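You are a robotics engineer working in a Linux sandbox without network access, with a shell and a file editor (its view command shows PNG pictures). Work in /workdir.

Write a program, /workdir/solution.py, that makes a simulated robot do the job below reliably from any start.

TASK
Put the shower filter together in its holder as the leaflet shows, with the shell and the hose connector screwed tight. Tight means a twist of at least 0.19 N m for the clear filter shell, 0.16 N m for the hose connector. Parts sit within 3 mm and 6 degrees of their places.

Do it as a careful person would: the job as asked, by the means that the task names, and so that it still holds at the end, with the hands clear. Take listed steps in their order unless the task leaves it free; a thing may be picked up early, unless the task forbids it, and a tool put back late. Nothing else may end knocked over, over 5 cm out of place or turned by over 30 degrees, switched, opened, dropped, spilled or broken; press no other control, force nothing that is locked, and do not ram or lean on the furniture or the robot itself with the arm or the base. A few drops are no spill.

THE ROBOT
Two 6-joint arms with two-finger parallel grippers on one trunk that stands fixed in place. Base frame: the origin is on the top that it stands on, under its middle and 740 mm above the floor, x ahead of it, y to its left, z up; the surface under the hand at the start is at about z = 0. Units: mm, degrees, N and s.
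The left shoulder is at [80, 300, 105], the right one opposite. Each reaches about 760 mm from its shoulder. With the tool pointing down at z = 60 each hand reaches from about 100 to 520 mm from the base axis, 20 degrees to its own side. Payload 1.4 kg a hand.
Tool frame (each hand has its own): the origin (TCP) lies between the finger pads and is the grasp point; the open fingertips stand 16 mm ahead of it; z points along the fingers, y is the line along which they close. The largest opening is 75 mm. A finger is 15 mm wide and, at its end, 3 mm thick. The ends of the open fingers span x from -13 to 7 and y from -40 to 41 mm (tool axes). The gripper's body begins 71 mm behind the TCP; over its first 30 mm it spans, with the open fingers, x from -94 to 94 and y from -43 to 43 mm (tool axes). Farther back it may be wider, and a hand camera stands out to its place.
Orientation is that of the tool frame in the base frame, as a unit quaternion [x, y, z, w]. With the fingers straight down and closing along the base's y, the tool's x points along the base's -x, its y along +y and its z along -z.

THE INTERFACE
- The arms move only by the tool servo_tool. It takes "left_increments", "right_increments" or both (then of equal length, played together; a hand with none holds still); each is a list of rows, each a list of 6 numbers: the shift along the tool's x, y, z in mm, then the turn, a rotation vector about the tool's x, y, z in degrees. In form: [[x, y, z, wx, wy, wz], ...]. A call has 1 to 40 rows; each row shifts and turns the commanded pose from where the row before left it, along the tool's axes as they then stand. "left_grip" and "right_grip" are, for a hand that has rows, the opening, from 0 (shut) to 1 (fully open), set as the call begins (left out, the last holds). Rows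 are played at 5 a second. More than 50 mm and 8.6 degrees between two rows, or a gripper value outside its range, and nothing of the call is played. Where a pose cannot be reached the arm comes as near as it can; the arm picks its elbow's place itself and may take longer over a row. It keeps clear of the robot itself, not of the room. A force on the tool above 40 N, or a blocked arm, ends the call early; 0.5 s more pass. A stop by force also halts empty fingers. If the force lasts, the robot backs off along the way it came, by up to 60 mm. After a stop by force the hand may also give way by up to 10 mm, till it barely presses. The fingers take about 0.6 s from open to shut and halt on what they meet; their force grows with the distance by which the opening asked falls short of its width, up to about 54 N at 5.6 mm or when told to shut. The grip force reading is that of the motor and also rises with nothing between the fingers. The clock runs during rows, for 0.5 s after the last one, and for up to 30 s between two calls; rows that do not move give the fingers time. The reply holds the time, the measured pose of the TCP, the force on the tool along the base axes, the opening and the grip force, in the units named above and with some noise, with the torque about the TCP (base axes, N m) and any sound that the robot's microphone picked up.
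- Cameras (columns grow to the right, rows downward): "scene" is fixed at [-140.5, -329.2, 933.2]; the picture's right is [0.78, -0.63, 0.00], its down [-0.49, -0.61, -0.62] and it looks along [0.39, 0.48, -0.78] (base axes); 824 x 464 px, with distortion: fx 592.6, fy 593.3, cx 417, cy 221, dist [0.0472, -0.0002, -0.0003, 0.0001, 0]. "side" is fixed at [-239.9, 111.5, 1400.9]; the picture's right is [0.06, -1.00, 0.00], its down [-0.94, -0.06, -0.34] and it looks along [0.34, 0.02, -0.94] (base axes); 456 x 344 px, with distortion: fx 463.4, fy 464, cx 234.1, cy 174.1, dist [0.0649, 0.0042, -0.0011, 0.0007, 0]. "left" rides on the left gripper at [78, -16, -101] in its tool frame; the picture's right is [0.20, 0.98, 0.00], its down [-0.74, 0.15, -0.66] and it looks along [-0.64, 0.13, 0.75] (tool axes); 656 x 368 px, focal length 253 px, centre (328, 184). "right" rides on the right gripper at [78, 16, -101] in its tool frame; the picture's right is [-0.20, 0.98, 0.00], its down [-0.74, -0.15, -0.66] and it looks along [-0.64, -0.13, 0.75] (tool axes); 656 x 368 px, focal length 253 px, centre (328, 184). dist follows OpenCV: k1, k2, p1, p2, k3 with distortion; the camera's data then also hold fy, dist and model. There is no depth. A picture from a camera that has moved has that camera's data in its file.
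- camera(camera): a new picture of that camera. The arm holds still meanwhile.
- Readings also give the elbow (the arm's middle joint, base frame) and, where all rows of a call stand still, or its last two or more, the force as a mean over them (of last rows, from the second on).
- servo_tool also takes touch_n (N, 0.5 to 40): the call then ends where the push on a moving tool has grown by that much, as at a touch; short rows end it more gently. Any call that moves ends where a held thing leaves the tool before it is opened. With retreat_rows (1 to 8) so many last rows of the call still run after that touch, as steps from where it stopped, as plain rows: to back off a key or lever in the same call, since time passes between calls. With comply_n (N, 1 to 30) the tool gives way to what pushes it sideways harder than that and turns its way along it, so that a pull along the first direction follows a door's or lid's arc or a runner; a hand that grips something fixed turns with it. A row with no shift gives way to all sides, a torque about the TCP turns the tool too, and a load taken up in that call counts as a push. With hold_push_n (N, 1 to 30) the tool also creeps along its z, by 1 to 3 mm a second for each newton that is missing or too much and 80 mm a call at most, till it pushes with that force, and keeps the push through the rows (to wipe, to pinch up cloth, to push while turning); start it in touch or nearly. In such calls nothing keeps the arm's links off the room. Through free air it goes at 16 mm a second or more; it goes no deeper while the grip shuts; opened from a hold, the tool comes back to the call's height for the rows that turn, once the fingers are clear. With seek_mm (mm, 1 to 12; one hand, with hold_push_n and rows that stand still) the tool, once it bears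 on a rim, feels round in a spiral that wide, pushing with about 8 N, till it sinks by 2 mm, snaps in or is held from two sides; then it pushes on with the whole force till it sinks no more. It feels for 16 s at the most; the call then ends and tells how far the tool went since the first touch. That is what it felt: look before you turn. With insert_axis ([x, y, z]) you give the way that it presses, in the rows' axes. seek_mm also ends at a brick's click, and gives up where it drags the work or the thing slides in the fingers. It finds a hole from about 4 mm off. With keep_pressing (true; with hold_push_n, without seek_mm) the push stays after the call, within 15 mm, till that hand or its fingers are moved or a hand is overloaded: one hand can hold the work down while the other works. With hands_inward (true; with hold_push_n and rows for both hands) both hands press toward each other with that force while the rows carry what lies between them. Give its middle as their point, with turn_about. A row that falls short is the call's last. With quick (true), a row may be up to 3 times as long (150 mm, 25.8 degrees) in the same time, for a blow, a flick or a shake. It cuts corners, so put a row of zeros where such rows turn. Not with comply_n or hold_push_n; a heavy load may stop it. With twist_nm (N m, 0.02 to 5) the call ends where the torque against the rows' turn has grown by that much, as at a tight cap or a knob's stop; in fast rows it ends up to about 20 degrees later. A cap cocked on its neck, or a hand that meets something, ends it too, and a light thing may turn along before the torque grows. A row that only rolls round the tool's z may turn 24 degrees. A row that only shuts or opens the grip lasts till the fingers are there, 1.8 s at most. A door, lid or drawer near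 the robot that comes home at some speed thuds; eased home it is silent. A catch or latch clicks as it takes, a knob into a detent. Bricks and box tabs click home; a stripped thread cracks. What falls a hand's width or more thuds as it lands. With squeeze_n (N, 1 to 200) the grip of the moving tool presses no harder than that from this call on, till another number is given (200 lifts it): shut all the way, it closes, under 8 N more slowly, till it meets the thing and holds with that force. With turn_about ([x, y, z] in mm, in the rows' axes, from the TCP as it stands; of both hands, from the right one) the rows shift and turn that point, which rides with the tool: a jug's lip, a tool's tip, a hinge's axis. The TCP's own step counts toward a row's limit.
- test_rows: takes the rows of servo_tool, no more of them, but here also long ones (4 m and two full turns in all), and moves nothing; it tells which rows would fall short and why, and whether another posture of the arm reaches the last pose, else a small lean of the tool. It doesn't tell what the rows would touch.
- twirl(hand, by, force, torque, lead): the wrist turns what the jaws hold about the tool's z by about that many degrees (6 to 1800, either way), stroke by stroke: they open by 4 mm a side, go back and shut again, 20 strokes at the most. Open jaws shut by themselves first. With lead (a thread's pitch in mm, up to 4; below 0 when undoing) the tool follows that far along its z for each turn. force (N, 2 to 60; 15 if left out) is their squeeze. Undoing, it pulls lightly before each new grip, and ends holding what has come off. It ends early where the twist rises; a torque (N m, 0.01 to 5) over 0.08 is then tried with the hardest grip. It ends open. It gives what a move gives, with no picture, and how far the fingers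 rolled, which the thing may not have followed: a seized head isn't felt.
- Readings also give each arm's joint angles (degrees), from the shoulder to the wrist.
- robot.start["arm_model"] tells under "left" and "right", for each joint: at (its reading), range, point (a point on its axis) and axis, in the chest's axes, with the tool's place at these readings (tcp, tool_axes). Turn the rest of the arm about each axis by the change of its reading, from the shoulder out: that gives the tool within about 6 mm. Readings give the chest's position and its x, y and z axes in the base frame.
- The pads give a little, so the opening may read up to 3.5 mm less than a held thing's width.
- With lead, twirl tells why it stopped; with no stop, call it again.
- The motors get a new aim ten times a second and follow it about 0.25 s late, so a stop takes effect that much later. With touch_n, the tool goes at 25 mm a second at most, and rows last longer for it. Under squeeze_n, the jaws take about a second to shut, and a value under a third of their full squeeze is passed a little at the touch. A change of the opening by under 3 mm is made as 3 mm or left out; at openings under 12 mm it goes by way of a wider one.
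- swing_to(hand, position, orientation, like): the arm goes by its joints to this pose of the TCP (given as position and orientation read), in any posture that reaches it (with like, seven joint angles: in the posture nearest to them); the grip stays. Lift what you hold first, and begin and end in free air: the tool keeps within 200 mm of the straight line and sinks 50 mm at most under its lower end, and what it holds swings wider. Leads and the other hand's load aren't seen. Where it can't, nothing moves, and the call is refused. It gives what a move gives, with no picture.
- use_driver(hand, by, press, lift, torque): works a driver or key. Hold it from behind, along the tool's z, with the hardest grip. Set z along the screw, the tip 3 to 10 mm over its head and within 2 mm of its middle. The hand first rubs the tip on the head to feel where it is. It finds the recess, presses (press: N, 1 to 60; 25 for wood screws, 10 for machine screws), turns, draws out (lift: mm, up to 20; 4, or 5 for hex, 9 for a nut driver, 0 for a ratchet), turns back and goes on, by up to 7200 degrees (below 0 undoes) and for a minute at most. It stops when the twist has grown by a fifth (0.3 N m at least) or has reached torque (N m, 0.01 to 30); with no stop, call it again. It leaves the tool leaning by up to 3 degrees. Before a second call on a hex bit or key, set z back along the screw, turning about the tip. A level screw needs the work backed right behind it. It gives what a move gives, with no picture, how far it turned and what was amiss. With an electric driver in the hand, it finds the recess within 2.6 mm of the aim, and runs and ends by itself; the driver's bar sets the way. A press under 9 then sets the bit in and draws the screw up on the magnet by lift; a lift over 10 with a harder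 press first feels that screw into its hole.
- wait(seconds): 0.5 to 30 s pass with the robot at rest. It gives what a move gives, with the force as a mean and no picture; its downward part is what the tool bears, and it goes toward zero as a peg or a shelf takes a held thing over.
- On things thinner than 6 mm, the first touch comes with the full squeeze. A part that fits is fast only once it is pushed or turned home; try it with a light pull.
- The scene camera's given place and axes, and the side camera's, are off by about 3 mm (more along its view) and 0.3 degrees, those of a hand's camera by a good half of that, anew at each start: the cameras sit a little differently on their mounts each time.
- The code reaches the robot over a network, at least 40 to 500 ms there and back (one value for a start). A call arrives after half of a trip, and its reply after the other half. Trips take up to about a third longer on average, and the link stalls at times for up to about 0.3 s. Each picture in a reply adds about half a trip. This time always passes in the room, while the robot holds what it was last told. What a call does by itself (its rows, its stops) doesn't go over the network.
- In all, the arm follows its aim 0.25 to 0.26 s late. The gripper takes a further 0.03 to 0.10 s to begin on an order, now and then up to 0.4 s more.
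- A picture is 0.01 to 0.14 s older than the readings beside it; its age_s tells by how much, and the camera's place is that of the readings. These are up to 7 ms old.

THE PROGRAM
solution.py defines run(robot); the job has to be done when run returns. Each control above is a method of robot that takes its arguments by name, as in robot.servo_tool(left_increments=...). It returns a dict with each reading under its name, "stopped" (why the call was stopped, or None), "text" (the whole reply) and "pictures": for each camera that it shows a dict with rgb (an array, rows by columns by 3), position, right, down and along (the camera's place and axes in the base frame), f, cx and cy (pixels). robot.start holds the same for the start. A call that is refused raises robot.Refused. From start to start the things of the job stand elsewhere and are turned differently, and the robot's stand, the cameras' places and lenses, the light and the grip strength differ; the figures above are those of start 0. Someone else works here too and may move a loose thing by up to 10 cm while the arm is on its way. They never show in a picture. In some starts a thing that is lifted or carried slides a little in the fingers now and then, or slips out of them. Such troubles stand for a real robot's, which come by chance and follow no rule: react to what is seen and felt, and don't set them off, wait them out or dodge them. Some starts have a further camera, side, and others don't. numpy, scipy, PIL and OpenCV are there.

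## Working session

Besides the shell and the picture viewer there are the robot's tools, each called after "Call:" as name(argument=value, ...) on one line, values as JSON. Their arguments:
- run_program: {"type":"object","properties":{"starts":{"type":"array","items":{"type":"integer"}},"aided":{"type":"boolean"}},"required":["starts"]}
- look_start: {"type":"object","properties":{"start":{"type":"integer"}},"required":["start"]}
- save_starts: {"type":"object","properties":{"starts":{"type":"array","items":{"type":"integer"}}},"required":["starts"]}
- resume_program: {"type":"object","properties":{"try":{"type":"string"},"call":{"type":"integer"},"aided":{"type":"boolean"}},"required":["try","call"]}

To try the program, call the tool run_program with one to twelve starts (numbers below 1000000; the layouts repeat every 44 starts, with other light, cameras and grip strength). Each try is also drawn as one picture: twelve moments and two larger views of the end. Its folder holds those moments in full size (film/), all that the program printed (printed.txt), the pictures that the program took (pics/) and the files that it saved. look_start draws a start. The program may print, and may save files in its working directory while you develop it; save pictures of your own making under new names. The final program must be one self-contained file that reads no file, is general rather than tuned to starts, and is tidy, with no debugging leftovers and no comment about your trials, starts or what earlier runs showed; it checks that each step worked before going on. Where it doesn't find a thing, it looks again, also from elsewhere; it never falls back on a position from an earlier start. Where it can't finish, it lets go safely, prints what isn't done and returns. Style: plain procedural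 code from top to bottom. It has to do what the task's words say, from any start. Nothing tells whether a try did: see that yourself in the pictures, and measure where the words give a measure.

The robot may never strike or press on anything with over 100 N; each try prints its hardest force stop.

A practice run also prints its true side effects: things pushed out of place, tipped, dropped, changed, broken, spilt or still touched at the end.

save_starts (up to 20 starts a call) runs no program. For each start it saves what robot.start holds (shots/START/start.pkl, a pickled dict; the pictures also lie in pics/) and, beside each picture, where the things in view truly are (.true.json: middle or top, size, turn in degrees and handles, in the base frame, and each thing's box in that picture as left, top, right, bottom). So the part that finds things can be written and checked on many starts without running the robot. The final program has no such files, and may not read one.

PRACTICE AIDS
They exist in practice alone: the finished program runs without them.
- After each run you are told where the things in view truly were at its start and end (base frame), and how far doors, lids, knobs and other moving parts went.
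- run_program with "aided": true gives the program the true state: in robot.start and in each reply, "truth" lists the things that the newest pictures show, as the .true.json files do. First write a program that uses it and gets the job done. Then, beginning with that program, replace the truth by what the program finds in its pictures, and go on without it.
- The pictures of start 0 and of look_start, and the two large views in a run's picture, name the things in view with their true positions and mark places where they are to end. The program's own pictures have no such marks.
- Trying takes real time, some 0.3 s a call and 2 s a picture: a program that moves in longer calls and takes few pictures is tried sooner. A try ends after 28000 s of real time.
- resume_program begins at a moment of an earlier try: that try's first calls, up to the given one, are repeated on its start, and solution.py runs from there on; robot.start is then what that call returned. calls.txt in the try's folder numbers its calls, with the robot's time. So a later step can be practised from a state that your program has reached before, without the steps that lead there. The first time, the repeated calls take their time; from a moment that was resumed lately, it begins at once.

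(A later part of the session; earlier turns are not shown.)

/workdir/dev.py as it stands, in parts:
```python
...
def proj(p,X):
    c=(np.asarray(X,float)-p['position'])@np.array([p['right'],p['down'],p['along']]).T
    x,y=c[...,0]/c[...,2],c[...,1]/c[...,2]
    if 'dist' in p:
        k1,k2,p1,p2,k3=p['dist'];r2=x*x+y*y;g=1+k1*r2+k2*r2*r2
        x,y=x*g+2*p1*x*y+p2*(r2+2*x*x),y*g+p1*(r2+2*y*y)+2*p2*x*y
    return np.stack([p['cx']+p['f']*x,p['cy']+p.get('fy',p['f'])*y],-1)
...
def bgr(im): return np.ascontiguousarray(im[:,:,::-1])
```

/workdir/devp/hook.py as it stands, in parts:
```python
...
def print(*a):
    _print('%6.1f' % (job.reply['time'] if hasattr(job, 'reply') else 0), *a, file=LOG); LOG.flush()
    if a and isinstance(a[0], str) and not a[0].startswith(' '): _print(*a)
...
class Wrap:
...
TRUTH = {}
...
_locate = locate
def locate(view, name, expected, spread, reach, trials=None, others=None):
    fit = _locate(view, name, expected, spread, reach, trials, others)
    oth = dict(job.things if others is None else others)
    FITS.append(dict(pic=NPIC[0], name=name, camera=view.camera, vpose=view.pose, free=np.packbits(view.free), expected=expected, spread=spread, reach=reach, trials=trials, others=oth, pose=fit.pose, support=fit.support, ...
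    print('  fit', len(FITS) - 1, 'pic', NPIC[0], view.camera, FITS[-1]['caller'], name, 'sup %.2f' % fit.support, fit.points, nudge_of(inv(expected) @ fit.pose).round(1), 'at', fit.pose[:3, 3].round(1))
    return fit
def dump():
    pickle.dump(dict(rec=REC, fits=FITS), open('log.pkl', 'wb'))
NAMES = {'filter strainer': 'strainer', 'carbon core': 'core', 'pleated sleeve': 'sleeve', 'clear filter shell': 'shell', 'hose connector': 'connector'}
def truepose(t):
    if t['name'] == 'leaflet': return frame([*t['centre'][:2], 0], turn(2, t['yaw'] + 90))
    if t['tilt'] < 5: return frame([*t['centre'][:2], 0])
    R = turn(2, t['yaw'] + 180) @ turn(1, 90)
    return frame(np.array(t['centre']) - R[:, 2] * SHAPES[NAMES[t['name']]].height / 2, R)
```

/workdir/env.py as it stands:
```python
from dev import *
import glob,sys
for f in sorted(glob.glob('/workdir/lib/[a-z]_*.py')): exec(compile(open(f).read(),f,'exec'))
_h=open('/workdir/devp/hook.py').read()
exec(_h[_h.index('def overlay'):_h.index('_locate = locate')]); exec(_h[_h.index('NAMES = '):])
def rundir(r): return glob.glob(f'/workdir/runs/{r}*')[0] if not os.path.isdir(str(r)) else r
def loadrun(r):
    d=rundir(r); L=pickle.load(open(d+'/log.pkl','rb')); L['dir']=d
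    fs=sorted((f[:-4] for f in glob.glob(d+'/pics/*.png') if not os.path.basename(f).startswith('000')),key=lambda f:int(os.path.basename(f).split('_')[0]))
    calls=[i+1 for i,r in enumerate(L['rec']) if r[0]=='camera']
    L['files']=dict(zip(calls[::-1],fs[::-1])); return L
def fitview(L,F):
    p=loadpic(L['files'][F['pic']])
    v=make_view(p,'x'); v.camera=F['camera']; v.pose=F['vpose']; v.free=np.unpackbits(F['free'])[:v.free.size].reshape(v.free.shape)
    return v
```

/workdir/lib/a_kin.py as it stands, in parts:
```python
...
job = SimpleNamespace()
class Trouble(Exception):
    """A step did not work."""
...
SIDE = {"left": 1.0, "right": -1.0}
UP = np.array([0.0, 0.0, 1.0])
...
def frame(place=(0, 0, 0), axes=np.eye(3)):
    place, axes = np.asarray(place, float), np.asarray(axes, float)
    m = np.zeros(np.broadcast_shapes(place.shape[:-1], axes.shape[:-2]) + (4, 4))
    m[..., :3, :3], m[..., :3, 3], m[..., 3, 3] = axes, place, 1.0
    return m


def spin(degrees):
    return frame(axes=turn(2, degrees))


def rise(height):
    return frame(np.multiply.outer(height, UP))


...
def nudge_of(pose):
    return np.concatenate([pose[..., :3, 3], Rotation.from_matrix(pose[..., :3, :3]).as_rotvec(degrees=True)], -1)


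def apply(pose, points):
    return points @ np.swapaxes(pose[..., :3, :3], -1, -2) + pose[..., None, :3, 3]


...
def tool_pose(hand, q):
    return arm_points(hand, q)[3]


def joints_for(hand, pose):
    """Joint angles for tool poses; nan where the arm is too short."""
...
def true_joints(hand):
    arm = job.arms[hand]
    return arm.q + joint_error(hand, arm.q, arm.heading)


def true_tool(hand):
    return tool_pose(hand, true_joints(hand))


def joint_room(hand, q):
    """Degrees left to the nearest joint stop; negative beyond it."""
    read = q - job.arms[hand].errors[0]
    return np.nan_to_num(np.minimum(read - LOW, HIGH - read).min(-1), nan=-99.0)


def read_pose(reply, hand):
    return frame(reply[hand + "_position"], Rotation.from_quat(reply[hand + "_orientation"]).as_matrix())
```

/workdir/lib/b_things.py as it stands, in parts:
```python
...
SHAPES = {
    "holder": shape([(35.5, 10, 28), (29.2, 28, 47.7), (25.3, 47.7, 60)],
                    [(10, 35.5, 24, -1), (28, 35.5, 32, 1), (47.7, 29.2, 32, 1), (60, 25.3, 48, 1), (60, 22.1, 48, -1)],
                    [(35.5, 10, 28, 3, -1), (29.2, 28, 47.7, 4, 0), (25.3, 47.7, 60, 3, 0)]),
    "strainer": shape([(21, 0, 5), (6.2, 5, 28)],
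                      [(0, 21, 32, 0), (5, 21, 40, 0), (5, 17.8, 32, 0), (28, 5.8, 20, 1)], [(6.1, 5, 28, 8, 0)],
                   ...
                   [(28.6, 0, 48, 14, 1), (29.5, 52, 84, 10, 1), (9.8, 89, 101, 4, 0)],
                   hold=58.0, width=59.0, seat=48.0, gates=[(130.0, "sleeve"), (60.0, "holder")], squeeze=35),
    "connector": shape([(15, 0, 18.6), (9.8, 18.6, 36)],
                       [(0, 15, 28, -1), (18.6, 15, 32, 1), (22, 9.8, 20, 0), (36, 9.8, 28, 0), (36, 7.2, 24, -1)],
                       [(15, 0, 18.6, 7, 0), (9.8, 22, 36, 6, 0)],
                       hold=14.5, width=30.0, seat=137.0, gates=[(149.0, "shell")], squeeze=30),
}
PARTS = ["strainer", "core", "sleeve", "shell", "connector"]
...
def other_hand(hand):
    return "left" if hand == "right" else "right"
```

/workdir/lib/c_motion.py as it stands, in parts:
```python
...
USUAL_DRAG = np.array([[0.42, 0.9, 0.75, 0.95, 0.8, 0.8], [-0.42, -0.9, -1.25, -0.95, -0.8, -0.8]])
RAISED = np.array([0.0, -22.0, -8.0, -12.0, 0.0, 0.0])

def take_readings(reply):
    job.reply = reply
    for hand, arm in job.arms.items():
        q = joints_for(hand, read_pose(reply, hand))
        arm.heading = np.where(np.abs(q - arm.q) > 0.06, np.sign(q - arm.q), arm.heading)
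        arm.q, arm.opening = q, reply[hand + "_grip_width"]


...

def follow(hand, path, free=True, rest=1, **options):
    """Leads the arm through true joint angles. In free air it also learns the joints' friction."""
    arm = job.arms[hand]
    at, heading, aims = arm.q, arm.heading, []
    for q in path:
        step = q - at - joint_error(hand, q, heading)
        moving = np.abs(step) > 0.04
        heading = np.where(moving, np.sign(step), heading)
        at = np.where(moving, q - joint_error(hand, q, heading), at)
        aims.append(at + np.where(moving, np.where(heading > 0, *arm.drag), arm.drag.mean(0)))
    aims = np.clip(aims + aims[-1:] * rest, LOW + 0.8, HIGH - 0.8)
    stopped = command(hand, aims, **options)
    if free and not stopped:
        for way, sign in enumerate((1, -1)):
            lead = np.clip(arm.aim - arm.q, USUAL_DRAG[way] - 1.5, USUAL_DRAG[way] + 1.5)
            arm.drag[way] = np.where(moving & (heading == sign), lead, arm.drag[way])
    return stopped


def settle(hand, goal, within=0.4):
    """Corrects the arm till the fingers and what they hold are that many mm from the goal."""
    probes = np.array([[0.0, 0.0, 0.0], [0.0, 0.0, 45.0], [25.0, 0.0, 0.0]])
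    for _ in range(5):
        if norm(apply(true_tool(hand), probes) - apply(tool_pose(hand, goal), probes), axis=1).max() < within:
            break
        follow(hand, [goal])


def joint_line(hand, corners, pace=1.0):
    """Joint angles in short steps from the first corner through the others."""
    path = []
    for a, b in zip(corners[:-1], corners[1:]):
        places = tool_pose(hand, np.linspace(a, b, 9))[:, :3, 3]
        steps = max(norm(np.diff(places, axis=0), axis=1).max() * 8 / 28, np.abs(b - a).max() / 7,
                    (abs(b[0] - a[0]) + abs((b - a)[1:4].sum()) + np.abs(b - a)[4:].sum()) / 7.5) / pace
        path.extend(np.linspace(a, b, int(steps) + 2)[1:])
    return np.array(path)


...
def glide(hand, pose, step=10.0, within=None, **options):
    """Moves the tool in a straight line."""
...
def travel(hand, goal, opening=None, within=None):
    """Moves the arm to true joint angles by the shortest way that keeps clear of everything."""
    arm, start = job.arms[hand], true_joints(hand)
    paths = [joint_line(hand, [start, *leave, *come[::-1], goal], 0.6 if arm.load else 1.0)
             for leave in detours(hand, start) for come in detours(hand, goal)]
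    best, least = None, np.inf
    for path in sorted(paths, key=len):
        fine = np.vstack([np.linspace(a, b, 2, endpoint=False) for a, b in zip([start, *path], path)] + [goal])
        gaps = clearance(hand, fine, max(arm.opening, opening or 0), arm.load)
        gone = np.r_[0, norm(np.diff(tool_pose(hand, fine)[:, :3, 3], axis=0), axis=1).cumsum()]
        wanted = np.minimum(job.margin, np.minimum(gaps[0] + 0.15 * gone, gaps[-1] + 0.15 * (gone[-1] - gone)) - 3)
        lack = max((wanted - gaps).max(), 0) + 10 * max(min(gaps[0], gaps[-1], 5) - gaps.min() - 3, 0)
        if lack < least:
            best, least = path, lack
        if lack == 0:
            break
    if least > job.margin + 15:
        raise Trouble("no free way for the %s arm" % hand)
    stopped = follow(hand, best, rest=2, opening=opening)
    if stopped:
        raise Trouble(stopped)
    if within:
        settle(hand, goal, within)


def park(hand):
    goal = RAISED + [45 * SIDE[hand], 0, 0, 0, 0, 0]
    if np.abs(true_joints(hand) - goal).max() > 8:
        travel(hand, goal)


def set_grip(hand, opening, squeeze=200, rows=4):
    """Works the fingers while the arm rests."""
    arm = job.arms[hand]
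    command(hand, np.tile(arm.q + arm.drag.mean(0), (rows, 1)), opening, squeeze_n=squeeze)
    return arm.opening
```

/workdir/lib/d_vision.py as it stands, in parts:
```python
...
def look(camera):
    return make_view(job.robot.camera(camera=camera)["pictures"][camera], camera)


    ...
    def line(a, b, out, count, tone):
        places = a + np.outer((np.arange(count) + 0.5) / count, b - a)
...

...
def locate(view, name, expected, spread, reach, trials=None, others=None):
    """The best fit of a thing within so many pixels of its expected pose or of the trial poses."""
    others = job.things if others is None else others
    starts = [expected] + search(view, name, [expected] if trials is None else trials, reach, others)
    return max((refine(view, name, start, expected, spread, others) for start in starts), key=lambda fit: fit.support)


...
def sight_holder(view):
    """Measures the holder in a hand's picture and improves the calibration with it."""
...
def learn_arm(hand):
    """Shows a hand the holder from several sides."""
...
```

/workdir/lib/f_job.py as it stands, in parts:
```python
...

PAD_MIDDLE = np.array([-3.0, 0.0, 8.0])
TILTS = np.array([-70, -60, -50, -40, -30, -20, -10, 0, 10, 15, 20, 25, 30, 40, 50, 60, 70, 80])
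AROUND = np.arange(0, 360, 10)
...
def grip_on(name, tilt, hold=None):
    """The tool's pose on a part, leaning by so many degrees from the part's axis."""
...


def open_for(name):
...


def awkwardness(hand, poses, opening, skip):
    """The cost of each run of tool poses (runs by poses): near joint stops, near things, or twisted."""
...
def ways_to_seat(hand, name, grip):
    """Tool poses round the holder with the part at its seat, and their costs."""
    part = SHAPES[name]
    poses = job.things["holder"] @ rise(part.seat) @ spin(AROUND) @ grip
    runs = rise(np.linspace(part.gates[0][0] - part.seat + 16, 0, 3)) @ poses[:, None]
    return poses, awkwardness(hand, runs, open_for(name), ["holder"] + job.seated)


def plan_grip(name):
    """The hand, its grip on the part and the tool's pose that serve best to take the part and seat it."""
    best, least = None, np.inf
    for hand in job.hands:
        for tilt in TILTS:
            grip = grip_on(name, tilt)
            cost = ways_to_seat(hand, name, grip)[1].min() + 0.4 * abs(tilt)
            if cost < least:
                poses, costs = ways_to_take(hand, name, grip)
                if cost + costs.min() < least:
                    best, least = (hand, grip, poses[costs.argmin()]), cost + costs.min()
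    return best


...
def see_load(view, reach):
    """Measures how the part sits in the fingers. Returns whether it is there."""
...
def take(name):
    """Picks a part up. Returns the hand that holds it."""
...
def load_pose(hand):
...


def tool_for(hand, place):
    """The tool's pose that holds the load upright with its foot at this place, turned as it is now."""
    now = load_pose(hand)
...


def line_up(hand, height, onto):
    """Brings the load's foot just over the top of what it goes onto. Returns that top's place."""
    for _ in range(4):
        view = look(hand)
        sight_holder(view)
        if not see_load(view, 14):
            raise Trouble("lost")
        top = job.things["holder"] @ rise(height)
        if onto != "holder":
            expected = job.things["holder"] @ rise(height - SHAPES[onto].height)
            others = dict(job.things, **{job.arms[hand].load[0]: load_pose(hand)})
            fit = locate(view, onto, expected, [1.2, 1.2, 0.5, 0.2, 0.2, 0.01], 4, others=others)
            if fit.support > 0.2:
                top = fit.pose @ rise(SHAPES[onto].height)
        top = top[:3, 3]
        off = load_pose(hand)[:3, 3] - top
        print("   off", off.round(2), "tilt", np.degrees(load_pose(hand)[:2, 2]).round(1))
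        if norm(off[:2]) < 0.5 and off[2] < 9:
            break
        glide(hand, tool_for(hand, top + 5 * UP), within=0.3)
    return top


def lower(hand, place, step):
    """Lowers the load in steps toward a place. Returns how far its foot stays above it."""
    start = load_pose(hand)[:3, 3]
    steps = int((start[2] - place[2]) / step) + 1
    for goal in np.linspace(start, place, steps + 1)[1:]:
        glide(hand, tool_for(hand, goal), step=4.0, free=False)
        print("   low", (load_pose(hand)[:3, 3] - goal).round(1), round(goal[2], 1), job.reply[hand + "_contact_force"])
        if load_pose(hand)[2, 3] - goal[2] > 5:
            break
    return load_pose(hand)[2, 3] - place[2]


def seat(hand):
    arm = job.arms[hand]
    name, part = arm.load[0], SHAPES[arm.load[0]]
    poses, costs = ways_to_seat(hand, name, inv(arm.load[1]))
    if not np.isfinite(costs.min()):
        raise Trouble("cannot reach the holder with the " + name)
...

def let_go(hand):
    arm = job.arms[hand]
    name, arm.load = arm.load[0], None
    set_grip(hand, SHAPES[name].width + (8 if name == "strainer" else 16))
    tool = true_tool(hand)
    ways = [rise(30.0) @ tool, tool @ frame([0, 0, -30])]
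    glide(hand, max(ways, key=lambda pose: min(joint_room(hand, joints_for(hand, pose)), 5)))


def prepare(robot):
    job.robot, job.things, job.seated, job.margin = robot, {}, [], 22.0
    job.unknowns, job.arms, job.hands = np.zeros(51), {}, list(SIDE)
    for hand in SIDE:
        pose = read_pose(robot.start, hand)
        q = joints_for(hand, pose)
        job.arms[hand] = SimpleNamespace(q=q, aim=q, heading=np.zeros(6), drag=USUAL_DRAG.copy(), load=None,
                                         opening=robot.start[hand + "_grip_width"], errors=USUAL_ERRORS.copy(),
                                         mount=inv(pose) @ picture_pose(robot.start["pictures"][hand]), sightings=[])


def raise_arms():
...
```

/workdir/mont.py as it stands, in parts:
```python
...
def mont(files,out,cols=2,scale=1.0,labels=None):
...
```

View /workdir/v/a.png

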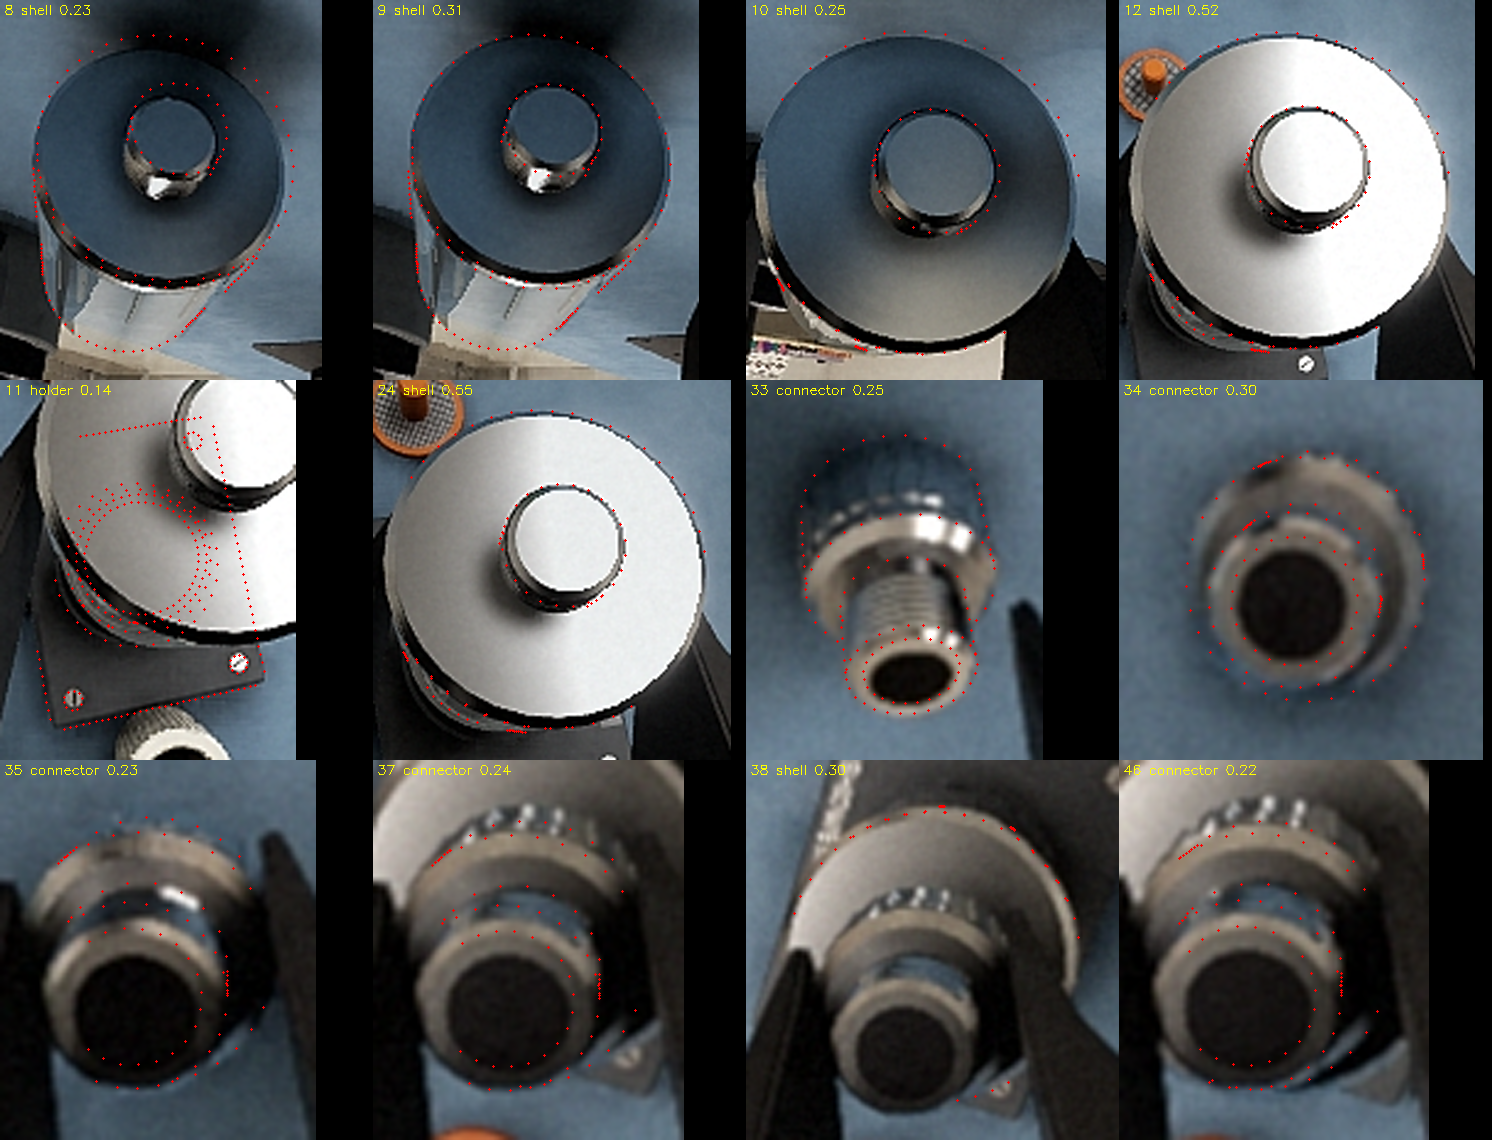

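```bash
cd /workdir && python3 - <<'E'
from env import *
ims=[]
def crop(p,X,mm):
    u=proj(p,X); d=np.linalg.norm(np.array(X)-p['position']); r=int(mm*253/d)+8
    x0,y0=int(u[0])-r,int(u[1])-r
    im=cv2.copyMakeBorder(bgr(p['rgb']),200,200,200,200,cv2.BORDER_CONSTANT)[y0+200:y0+200+2*r,x0+200:x0+200+2*r]
    return cv2.resize(im,(500,500),interpolation=cv2.INTER_LANCZOS4)
C=pickle.load(open('runs/004_start0/log.pkl','rb'))
out=[]
for c in C:
    p=list(c['pictures'].values())[0]
    for t in c['truth']:
        if t['name'] in('hose connector',):
            out.append((np.linalg.norm(np.array(t['centre'])-p['position']),p,t))
out.sort(key=lambda o:o[0]); print([round(o[0]) for o in out])
ims=[crop(p,t['centre'],24) for d,p,t in out[:3]]
L=loadrun('009_start13')
for k in (33,35,46):
    F=L['fits'][k]; v=fitview(L,F); p=dict(rgb=v.rgb,position=v.pose[:3,3],right=v.pose[:3,0],down=v.pose[:3,1],along=v.pose[:3,2],f=253.2,cx=328,cy=184)
    ims.append(crop(p,(F['pose']@rise(18))[:3,3],22))
mont(ims,'v/a.png',3)
E
```

```text
[170, 241, 268, 278, 279, 298, 310, 317, 369, 402, 411, 477, 510, 633, 644]
```

View /workdir/v/a.png

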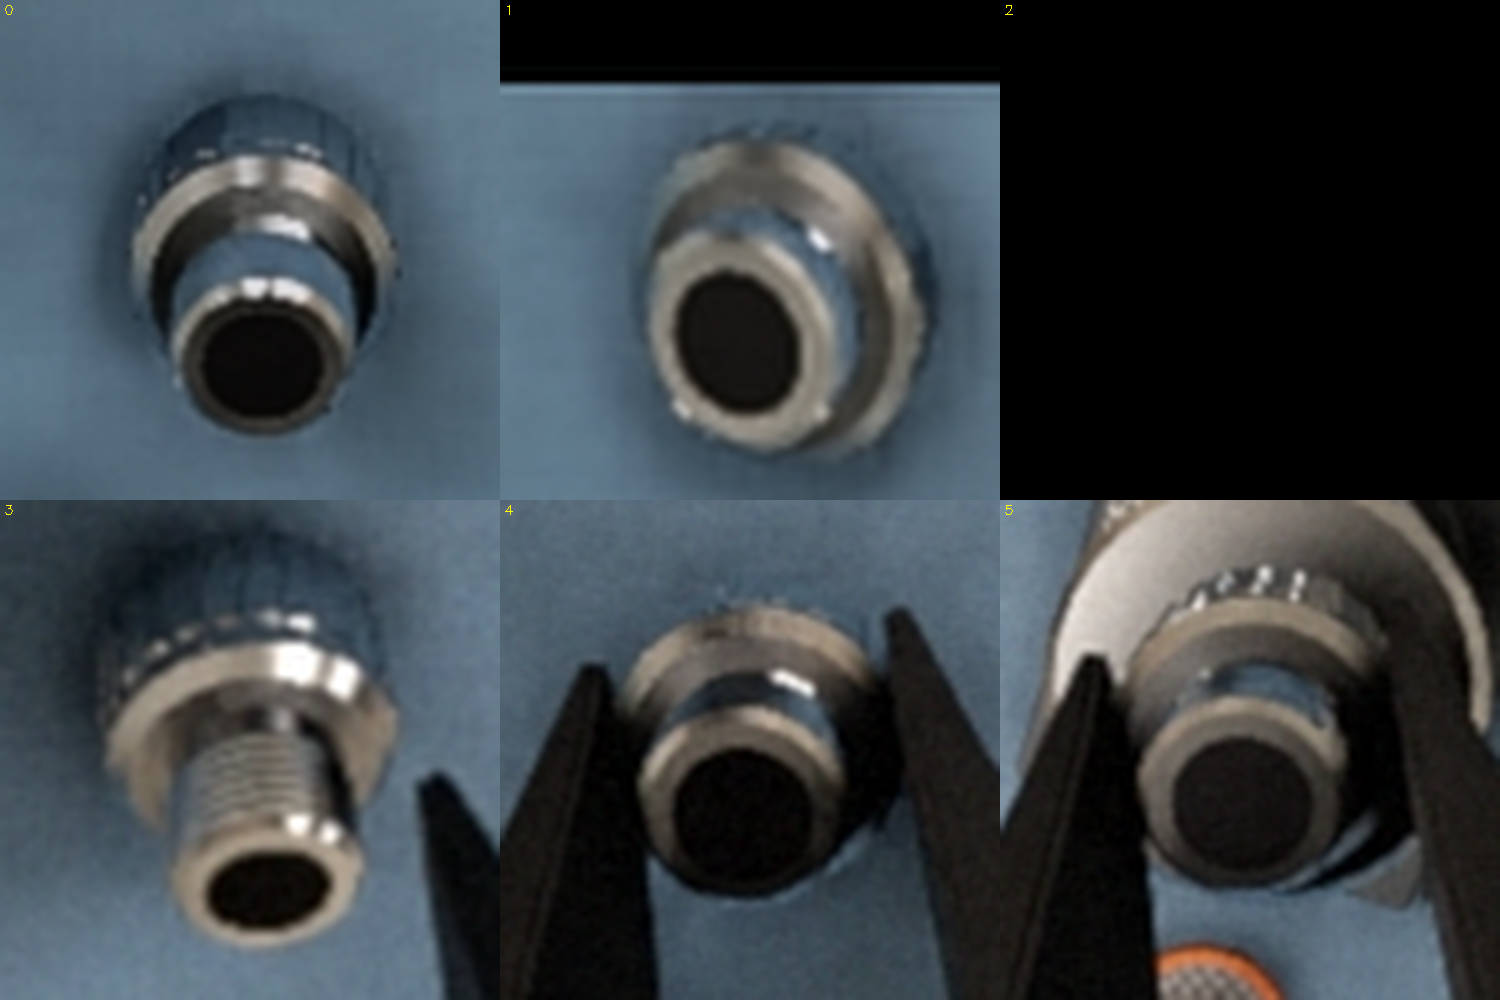

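```bash
cd /workdir && python3 - <<'E'
s=open('lib/a_kin.py').read()
s=s.replace('''Rotation.from_quat(reply[hand + "_orientation"]).as_matrix())
''','''Rotation.from_quat(reply[hand + "_orientation"]).as_matrix())


def read_joints(reply, hand):
    """The joint angles that agree best with the rounded joint and pose readings."""
    a, side = reply[hand + "_joint angles"], SIDE[hand]
    q = np.array([-side * a[0], a[1], a[3] - 90, a[4] - 90, side * (a[5] - 90), side * a[6]])
    here, scale = inv(tool_pose(hand, q)), np.array([0.1, 0.1, 0.1, 0.05, 0.05, 0.05])
    slopes = nudge_of(here @ tool_pose(hand, q + 0.03 * np.eye(6))) / scale
    return q + 0.03 * np.linalg.solve(slopes @ slopes.T + np.eye(6), slopes @ (nudge_of(here @ read_pose(reply, hand)) / scale))
''')
open('lib/a_kin.py','w').write(s)

s=open('lib/c_motion.py').read()
s=s.replace("q = joints_for(hand, read_pose(reply, hand))","q = read_joints(reply, hand)")
s=s.replace("free=True, rest=1,","free=True, rest=3,")
a=s.index("def settle"); b=s.index("def joint_line")
s=s[:a]+'''def slopes_at(hand, point):
    """How a point that rides with the tool moves for each degree of each joint."""
    q = true_joints(hand)
    places = apply(tool_pose(hand, q + 0.01 * np.eye(7, 6)), point[None])[:, 0]
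    return (places[:6] - places[6]).T / 0.01


def trim(hand, point, place, within):
    """Brings a point that rides with the tool to a place, by the shoulder and the wrist alone: they stick least."""
    for _ in range(7):
        error = place - apply(true_tool(hand), point[None])[0]
        if norm(error[:2]) < within and abs(error[2]) < 1.0:
            break
        slopes = slopes_at(hand, point)
        joints, axes = ([1, 3, 4], 3) if abs(error[2]) > 0.9 else ([3, 4], 2)
        system = np.vstack([slopes[:axes, joints], 0.3 * np.eye(len(joints))])
        step = np.zeros(6)
        step[joints] = np.linalg.lstsq(system, np.r_[error[:axes], np.zeros(len(joints))], rcond=None)[0]
        follow(hand, [true_joints(hand) + step.clip(-2, 2)])


def settle(hand, goal, within):
    """Corrects the arm till its pads are that many mm from where the goal puts them."""
    if np.abs(goal - true_joints(hand)).max() > 0.5:
        follow(hand, [goal])
    trim(hand, PAD_MIDDLE, apply(tool_pose(hand, goal), PAD_MIDDLE[None])[0], within)


'''+s[b:]
s=s.replace("follow(hand, best, rest=2, opening=opening)","follow(hand, best, opening=opening)")
s=s.replace("RAISED = np","PAD_MIDDLE = np.array([-3.0, 0.0, 8.0])\nRAISED = np")
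open('lib/c_motion.py','w').write(s)

s=open('lib/d_vision.py').read()
s=s.replace("    others = job.things if others is None else others\n","    others = in_view() if others is None else others\n")
s=s.replace("def locate(",'''def in_view():
    """All things with their poses, those in the hands included."""
    return dict(job.things, **{arm.load[0]: true_tool(hand) @ arm.load[1] for hand, arm in job.arms.items() if arm.load})


def locate(''')
open('lib/d_vision.py','w').write(s)
s=open('devp/hook.py').read()
s=s.replace("job.things if others is None","in_view() if others is None")
open('devp/hook.py','w').write(s)

s=open('lib/b_things.py').read()
s=s.replace('''[(0, 15, 28, -1), (18.6, 15, 32, 1), (22, 9.8, 20, 0), (36, 9.8, 28, 0), (36, 7.2, 24, -1)],
                       [(15, 0, 18.6, 7, 0), (9.8, 22, 36, 6, 0)],''','''[(0, 14.5, 20, 0), (18, 14.5, 36, 1), (34.6, 10, 28, 1), (36, 7.1, 48, -1)],
                       [(15, 0, 16, 5, 0), (10, 22, 34.6, 5, 0)],''').replace("[(15, 0, 18.6), (9.8, 18.6, 36)]","[(14.5, 0, 18), (12.5, 18, 20), (10, 20, 34.6), (8.7, 34.6, 36)]")
s=s.replace("seat=137.0, gates=[(149.0","seat=139.0, gates=[(151.0").replace("seat=48.0, gates=[(130.0","seat=50.0, gates=[(130.0")
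s=s.replace('(60.0, "holder")], squeeze=35','(60.0, "holder")], squeeze=35,\n                   pitch=3.0, slip=12').replace('"shell")], squeeze=30','"shell")], squeeze=30, pitch=1.8, slip=20')
open('lib/b_things.py','w').write(s)

s=open('lib/f_job.py').read()
s=s.replace("PAD_MIDDLE = np.array([-3.0, 0.0, 8.0])\n","")
s=s.replace("[1].min() + 0.4 * abs(tilt)","[1].min() + 0.4 * abs(tilt - 15) + (25 if tilt < 0 else 0)")
s=s.replace('''    runs = rise(np.linspace(part.gates[0][0] - part.seat + 16, 0, 3)) @ poses[:, None]
''','''    runs = rise(np.linspace(part.gates[0][0] - part.seat + 16, 0, 3)) @ poses[:, None]
    if name == "connector":
        runs = np.concatenate([np.stack([np.roll(runs[:, 1], k, 0) for k in (3, 6, 9)], 1), runs], 1)
''')
a=s.index("def line_up"); b=s.index("def let_go")
s=s[:a]+'''def line_up(hand, height, onto):
    """Brings the load's foot just over the top of what it goes onto."""
    arm = job.arms[hand]
    for attempt in range(4):
        view = look(hand)
        sight_holder(view)
        if not see_load(view, 14):
            raise Trouble("lost")
        top = job.things["holder"] @ rise(height)
        if onto != "holder":
            expected = job.things["holder"] @ rise(height - SHAPES[onto].height)
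            fit = locate(view, onto, expected, [1.2, 1.2, 0.5, 0.2, 0.2, 0.01], 4)
            if fit.support > 0.2:
                top = fit.pose @ rise(SHAPES[onto].height)
        sweep = slopes_at(hand, arm.load[1][:3, 3])[:, 1]
        place = top[:3, 3] + 3.5 * sweep / sweep[2]
        off = load_pose(hand)[:3, 3] - place
        print("   off", off.round(2), "tilt", np.degrees(load_pose(hand)[:2, 2]).round(1))
        if norm(off[:2]) < 0.5 and abs(off[2]) < 2:
            break
        if off[2] > 4 or load_pose(hand)[2, 2] < np.cos(np.radians(1.5)):
            glide(hand, tool_for(hand, place + 1.5 * UP))
        trim(hand, arm.load[1][:3, 3], place, 0.3)
        print("   trimmed", (load_pose(hand)[:3, 3] - place).round(2))
    return top[:3, 3]


def dip(hand, height):
    """Lowers the load's foot to a height by the shoulder alone, which keeps it on its line."""
    fall = (height - load_pose(hand)[2, 3]) / slopes_at(hand, job.arms[hand].load[1][:3, 3])[2, 1]
    follow(hand, true_joints(hand) + np.outer(np.linspace(0, fall, 7)[1:], np.eye(6)[1]), free=False)
    print("   dip", load_pose(hand)[:3, 3].round(1), height, job.reply[hand + "_mean force"])


def lower(hand, place, step):
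    """Lowers the load in steps toward a place. Returns how far its foot stays above it."""
    start = load_pose(hand)[:3, 3]
    steps = int((start[2] - place[2]) / step) + 1
    for goal in np.linspace(start, place, steps + 1)[1:]:
        glide(hand, tool_for(hand, goal), step=4.0, free=False)
        print("   low", (load_pose(hand)[:3, 3] - goal).round(1), round(goal[2], 1), job.reply[hand + "_mean force"])
        if load_pose(hand)[2, 3] - goal[2] > 5:
            break
    return load_pose(hand)[2, 3] - place[2]


def seat(hand):
    arm = job.arms[hand]
    name, part = arm.load[0], SHAPES[arm.load[0]]
    poses, costs = ways_to_seat(hand, name, inv(arm.load[1]))
    if not np.isfinite(costs.min()):
        raise Trouble("cannot reach the holder with the " + name)
    travel(hand, joints_for(hand, rise(part.gates[0][0] - part.seat + 16) @ poses[costs.argmin()]))
    for number, (height, onto) in enumerate(part.gates):
        if number:
            lower(hand, job.things["holder"][:3, 3] + (height + 6) * UP, 25.0)
        top = line_up(hand, height, onto)
        print("   top", top)
        dip(hand, height - 7)
    if name in PARTS[:3]:
        lower(hand, job.things["holder"][:3, 3] + (part.seat - 6) * UP, 12.0)
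    job.things[name] = job.things["holder"] @ rise(part.seat if name in PARTS[:3] else part.gates[-1][0] - 1)
    job.seated.append(name)


'''+s[b:]
a=s.index("def let_go"); b=s.index("def prepare")
s=s[:a]+'''def let_go(hand, name):
    job.arms[hand].load = None
    set_grip(hand, SHAPES[name].width + (8 if name == "strainer" else 16))
    tool = true_tool(hand)
    ways = [rise(30.0) @ tool, tool @ frame([0, 0, -30]), rise(15.0) @ tool @ frame([0, 0, -15])]
    pose = max(ways, key=lambda pose: min(joint_room(hand, joints_for(hand, pose)), 5))
    if joint_room(hand, joints_for(hand, pose)) > 0:
        glide(hand, pose)


# ---------------------------------------------------------------- screwing

def free_turn(hand, name, poses):
    """For tool poses in steps clockwise round the holder, how many further steps the arm can make from each."""
    free = np.isfinite(awkwardness(hand, np.stack([rise(-9.0) @ poses, poses], 1), open_for(name), ["holder", name] + job.seated))
    return np.array([np.append(np.roll(free, -i), False).argmin() - 1 for i in range(len(free))])


def plan_strokes(name):
    """The hand, grip, starting angle and span that suit best for screwing a part."""
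    plans = []
    for hand in job.hands:
        for tilt in (0, 10, 15, 20, 25, 30, 40):
            steps = free_turn(hand, name, job.things[name] @ spin(-AROUND) @ grip_on(name, tilt))
            span = min(10 * steps.max() - 10, 150)
            plans.append((span - 2 * tilt, hand, tilt, -AROUND[steps.argmax()] - (10 * steps.max() - span) / 2, span))
    _, hand, tilt, start, span = max(plans)
    return hand, grip_on(name, tilt), start, span


def swing(hand, name, grip, first, last, sink=(0.0, 0.0), **options):
    """Turns the tool round the part's axis from one angle to another."""
    count = int(abs(last - first) / 6) + 2
    poses = job.things[name] @ rise(-np.linspace(*sink, count)) @ spin(np.linspace(first, last, count)) @ grip
    return follow(hand, joints_for(hand, poses[1:]), **options)


def screw(name):
    part = SHAPES[name]
    hand, grip, start, span = plan_strokes(name)
    print("screw", name, hand, np.degrees(np.arcsin(grip[0, 2])), start, span)
    park(other_hand(hand))
    pose = job.things[name] @ spin(start) @ grip
    above = [joints_for(hand, lift @ pose @ frame([0, 0, -back])) for lift, back in ((rise(25.0), 20), (rise(0.0), 40), (rise(0.0), 20), (rise(0.0), 0))]
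    travel(hand, next(q for q in above if joint_room(hand, q) > 1), open_for(name))
    sight_holder(look(hand))
    glide(hand, pose, within=1.0)
    squeeze, turned = part.slip, 0
    for stroke in range(25):
        width = set_grip(hand, 0, squeeze, rows=5)
        drop = min(part.pitch * span / 360, job.things[name][2, 3] - part.seat)
        swing(hand, name, grip, start, start - span, (1.0, 1.0 + drop), free=False)
        turned += span
        twist = job.reply[hand + "_ft_torque"][2]
        print("  stroke", turned, width, job.reply[hand + "_finger_force"], twist, nudge_of(inv(job.things[name] @ spin(start - span)) @ true_tool(hand) @ inv(grip)).round(1))
        job.things[name] = rise(-drop) @ job.things[name]
        set_grip(hand, open_for(name), rows=2)
        view = look(hand)
        sight_holder(view)
        locate(view, name, job.things[name], [1, 1, 3, 0.3, 0.3, 0.01], 6)
        print("  truth", [t["foot_top_z"] + [t["yaw"]] for n, t in TRUTH.items() if NAMES.get(n) == name])
        if twist > 0.22:
            squeeze *= 1.5
            if squeeze > 70:
                break
        swing(hand, name, grip, start - span, start)
    let_go(hand, name)


'''+s[b:]
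s=s.replace("        q = joints_for(hand, pose)\n        job.arms","        q = joints_for(hand, pose)\n        job.arms")
open('lib/f_job.py','w').write(s)
E
cat > devp/exp7.py <<'E'
HOLD={(288,506):(245,140),(263,100):(250,-15),(389,248):(301.5,-9),(159,37):(302,40)}
def find(name):
    for c in ('scene','side'): job.robot.camera(camera=c)
    for n,t in TRUTH.items():
        if NAMES.get(n)==name: job.things[name]=truepose(t); print(' found',name,t)
def show(name):
    job.robot.camera(camera='side');job.robot.camera(camera='scene'); print(' truth',[t for n,t in TRUTH.items() if NAMES.get(n)==name])
def run(robot):
    robot=Wrap(robot)
    prepare(robot)
    try:
        raise_arms()
        for t in robot.start['truth']: TRUTH[t['name']]=t
        for c in ('scene','side'): job.robot.camera(camera=c)
        for n,t in TRUTH.items(): job.things[NAMES.get(n,n)]=truepose(t)
        c=TRUTH['clear filter shell']['centre']
        job.holder_guess=job.things['holder']=frame([*HOLD[(round(c[0]),round(c[1]))],0])
        for hand in SIDE:
            learn_arm(hand); park(hand)
            print(' errors',hand,job.arms[hand].errors.round(2).tolist(),job.things['holder'][:3,3])
        for name in PARTS:
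            hand=take(name); arm=job.arms[hand]
            print('took',name,hand,arm.opening,np.degrees(np.arctan2(-arm.load[1][0,2],-arm.load[1][2,2])).round())
            seat(hand); print('seated',name,load_pose(hand)[:3,3])
            if name=='connector':
                now=load_pose(hand); a=np.degrees(np.arctan2(-now[0,1],now[1,1]))-np.degrees(np.arctan2(job.things[name][1,0],job.things[name][0,0]))
                swing(hand,name,inv(arm.load[1]),a,a-85,(5,6),free=False); print('  turned',load_pose(hand)[:3,3],job.reply[hand+'_ft_torque'],job.reply[hand+'_mean force'])
                show(name)
                dip(hand,160); show(name); dip(hand,146)
            let_go(hand,name); look(hand); show(name)
            if name in PARTS[3:]: screw(name)
        park('left'); park('right')
    except Exception: print(traceback.format_exc()[-1200:])
    dump()
E
python3 build.py devp/hook.py devp/exp7.py
```

```text
1094 lines
```

Call:
run_program(starts=[13,2], aided=true)

```text
start 13: the program ran to its end; ended at 828 s after 369 calls; force stops 0; side effects: none; picture: runs/011_start13/film.png
truly, at the start (base frame, mm): filter strainer middle [315.0, -73.0, 14.0], turned -175.0 degrees; carbon core middle [337.0, 218.0, 38.0], turned -169.0 degrees; pleated sleeve middle [306.0, 126.0, 38.0], turned 47.0 degrees; clear filter shell middle [159.0, 37.0, 29.0], turned -140.0 degrees; hose connector middle [212.0, -160.0, 18.0], turned 175.0 degrees; leaflet middle [613.0, 93.0, 133.0], turned -80.0 degrees
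truly, at the end (base frame, mm): filter strainer middle [334.0, -304.0, 14.0], turned -17.0 degrees; carbon core middle [200.0, -112.0, 18.0], turned 51.0 degrees; pleated sleeve middle [168.0, -80.0, 20.0], turned -136.0 degrees; clear filter shell middle [302.0, 40.0, 101.0], turned -76.0 degrees; hose connector middle [212.0, -160.0, 18.0], turned 175.0 degrees; leaflet middle [613.0, 93.0, 133.0], turned -80.0 degrees
took strainer right 11.4 15.0
seated strainer [294.22  40.58  49.59]
took core right 24.8 41.0
seated core [292.88  42.88  55.  ]
took sleeve right 38.9 21.0
seated sleeve [290.69  40.5   57.07]
took shell right 58.0 78.0
seated shell [291.19  38.87  58.52]
screw shell right 10.0 -230.0 150
Traceback (most recent call last):
  File "solution.py", line 1082, in run
    hand=take(name); arm=job.arms[hand]
  File "solution.py", line 823, in take
    travel(hand, joints_for(hand, pose @ frame([0, 0, -STANDOFF])), open_for(name), within=1.5)
    ~~~~~~^^^^^^^^^^^^^^^^^^^^^^^^^^^^^^^^^^^^^^^^^^^^^^^^^^^^^^^^^^^^^^^^^^^^^^^^^^^^^^^^^^^^^
  File "solution.py", line 405, in travel
    raise Trouble(stopped)
<run_path>.Trouble: stopped in row 6 (right hand): the held thing left the tool; the commanded pose is now the measured one

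start 2: the program ran to its end; ended at 269 s after 172 calls; force stops 0; side effects: none; picture: runs/011_start2/film.png
truly, at the start (base frame, mm): filter strainer middle [216.0, -373.0, 14.0], turned 1.0 degrees; carbon core middle [306.0, -123.0, 38.0], turned -140.0 degrees; pleated sleeve middle [298.0, -263.0, 38.0], turned 92.0 degrees; clear filter shell middle [263.0, 100.0, 29.0], turned 141.0 degrees; hose connector middle [43.0, -108.0, 18.0], turned -85.0 degrees; leaflet middle [500.0, -48.0, 133.0], turned -85.0 degrees
truly, at the end (base frame, mm): carbon core middle [253.0, -9.0, 93.0], turned -105.0 degrees; pleated sleeve middle [252.0, -10.0, 93.0], turned 140.0 degrees; clear filter shell middle [228.0, 138.0, 29.0], turned -132.0 degrees; hose connector middle [43.0, -108.0, 18.0], turned -85.0 degrees; leaflet middle [500.0, -48.0, 133.0], turned -85.0 degrees
took strainer right 11.5 15.0
seated strainer [248.76 -18.06  48.64]
took core right 25.1 15.0
seated core [250.8  -17.03  51.77]
took sleeve right 39.4 15.0
seated sleeve [249.72 -16.16  57.63]
Traceback (most recent call last):
  File "solution.py", line 1082, in run
    hand=take(name); arm=job.arms[hand]
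  File "solution.py", line 844, in take
    raise Trouble("could not take the " + name)
<run_path>.Trouble: could not take the shell
```

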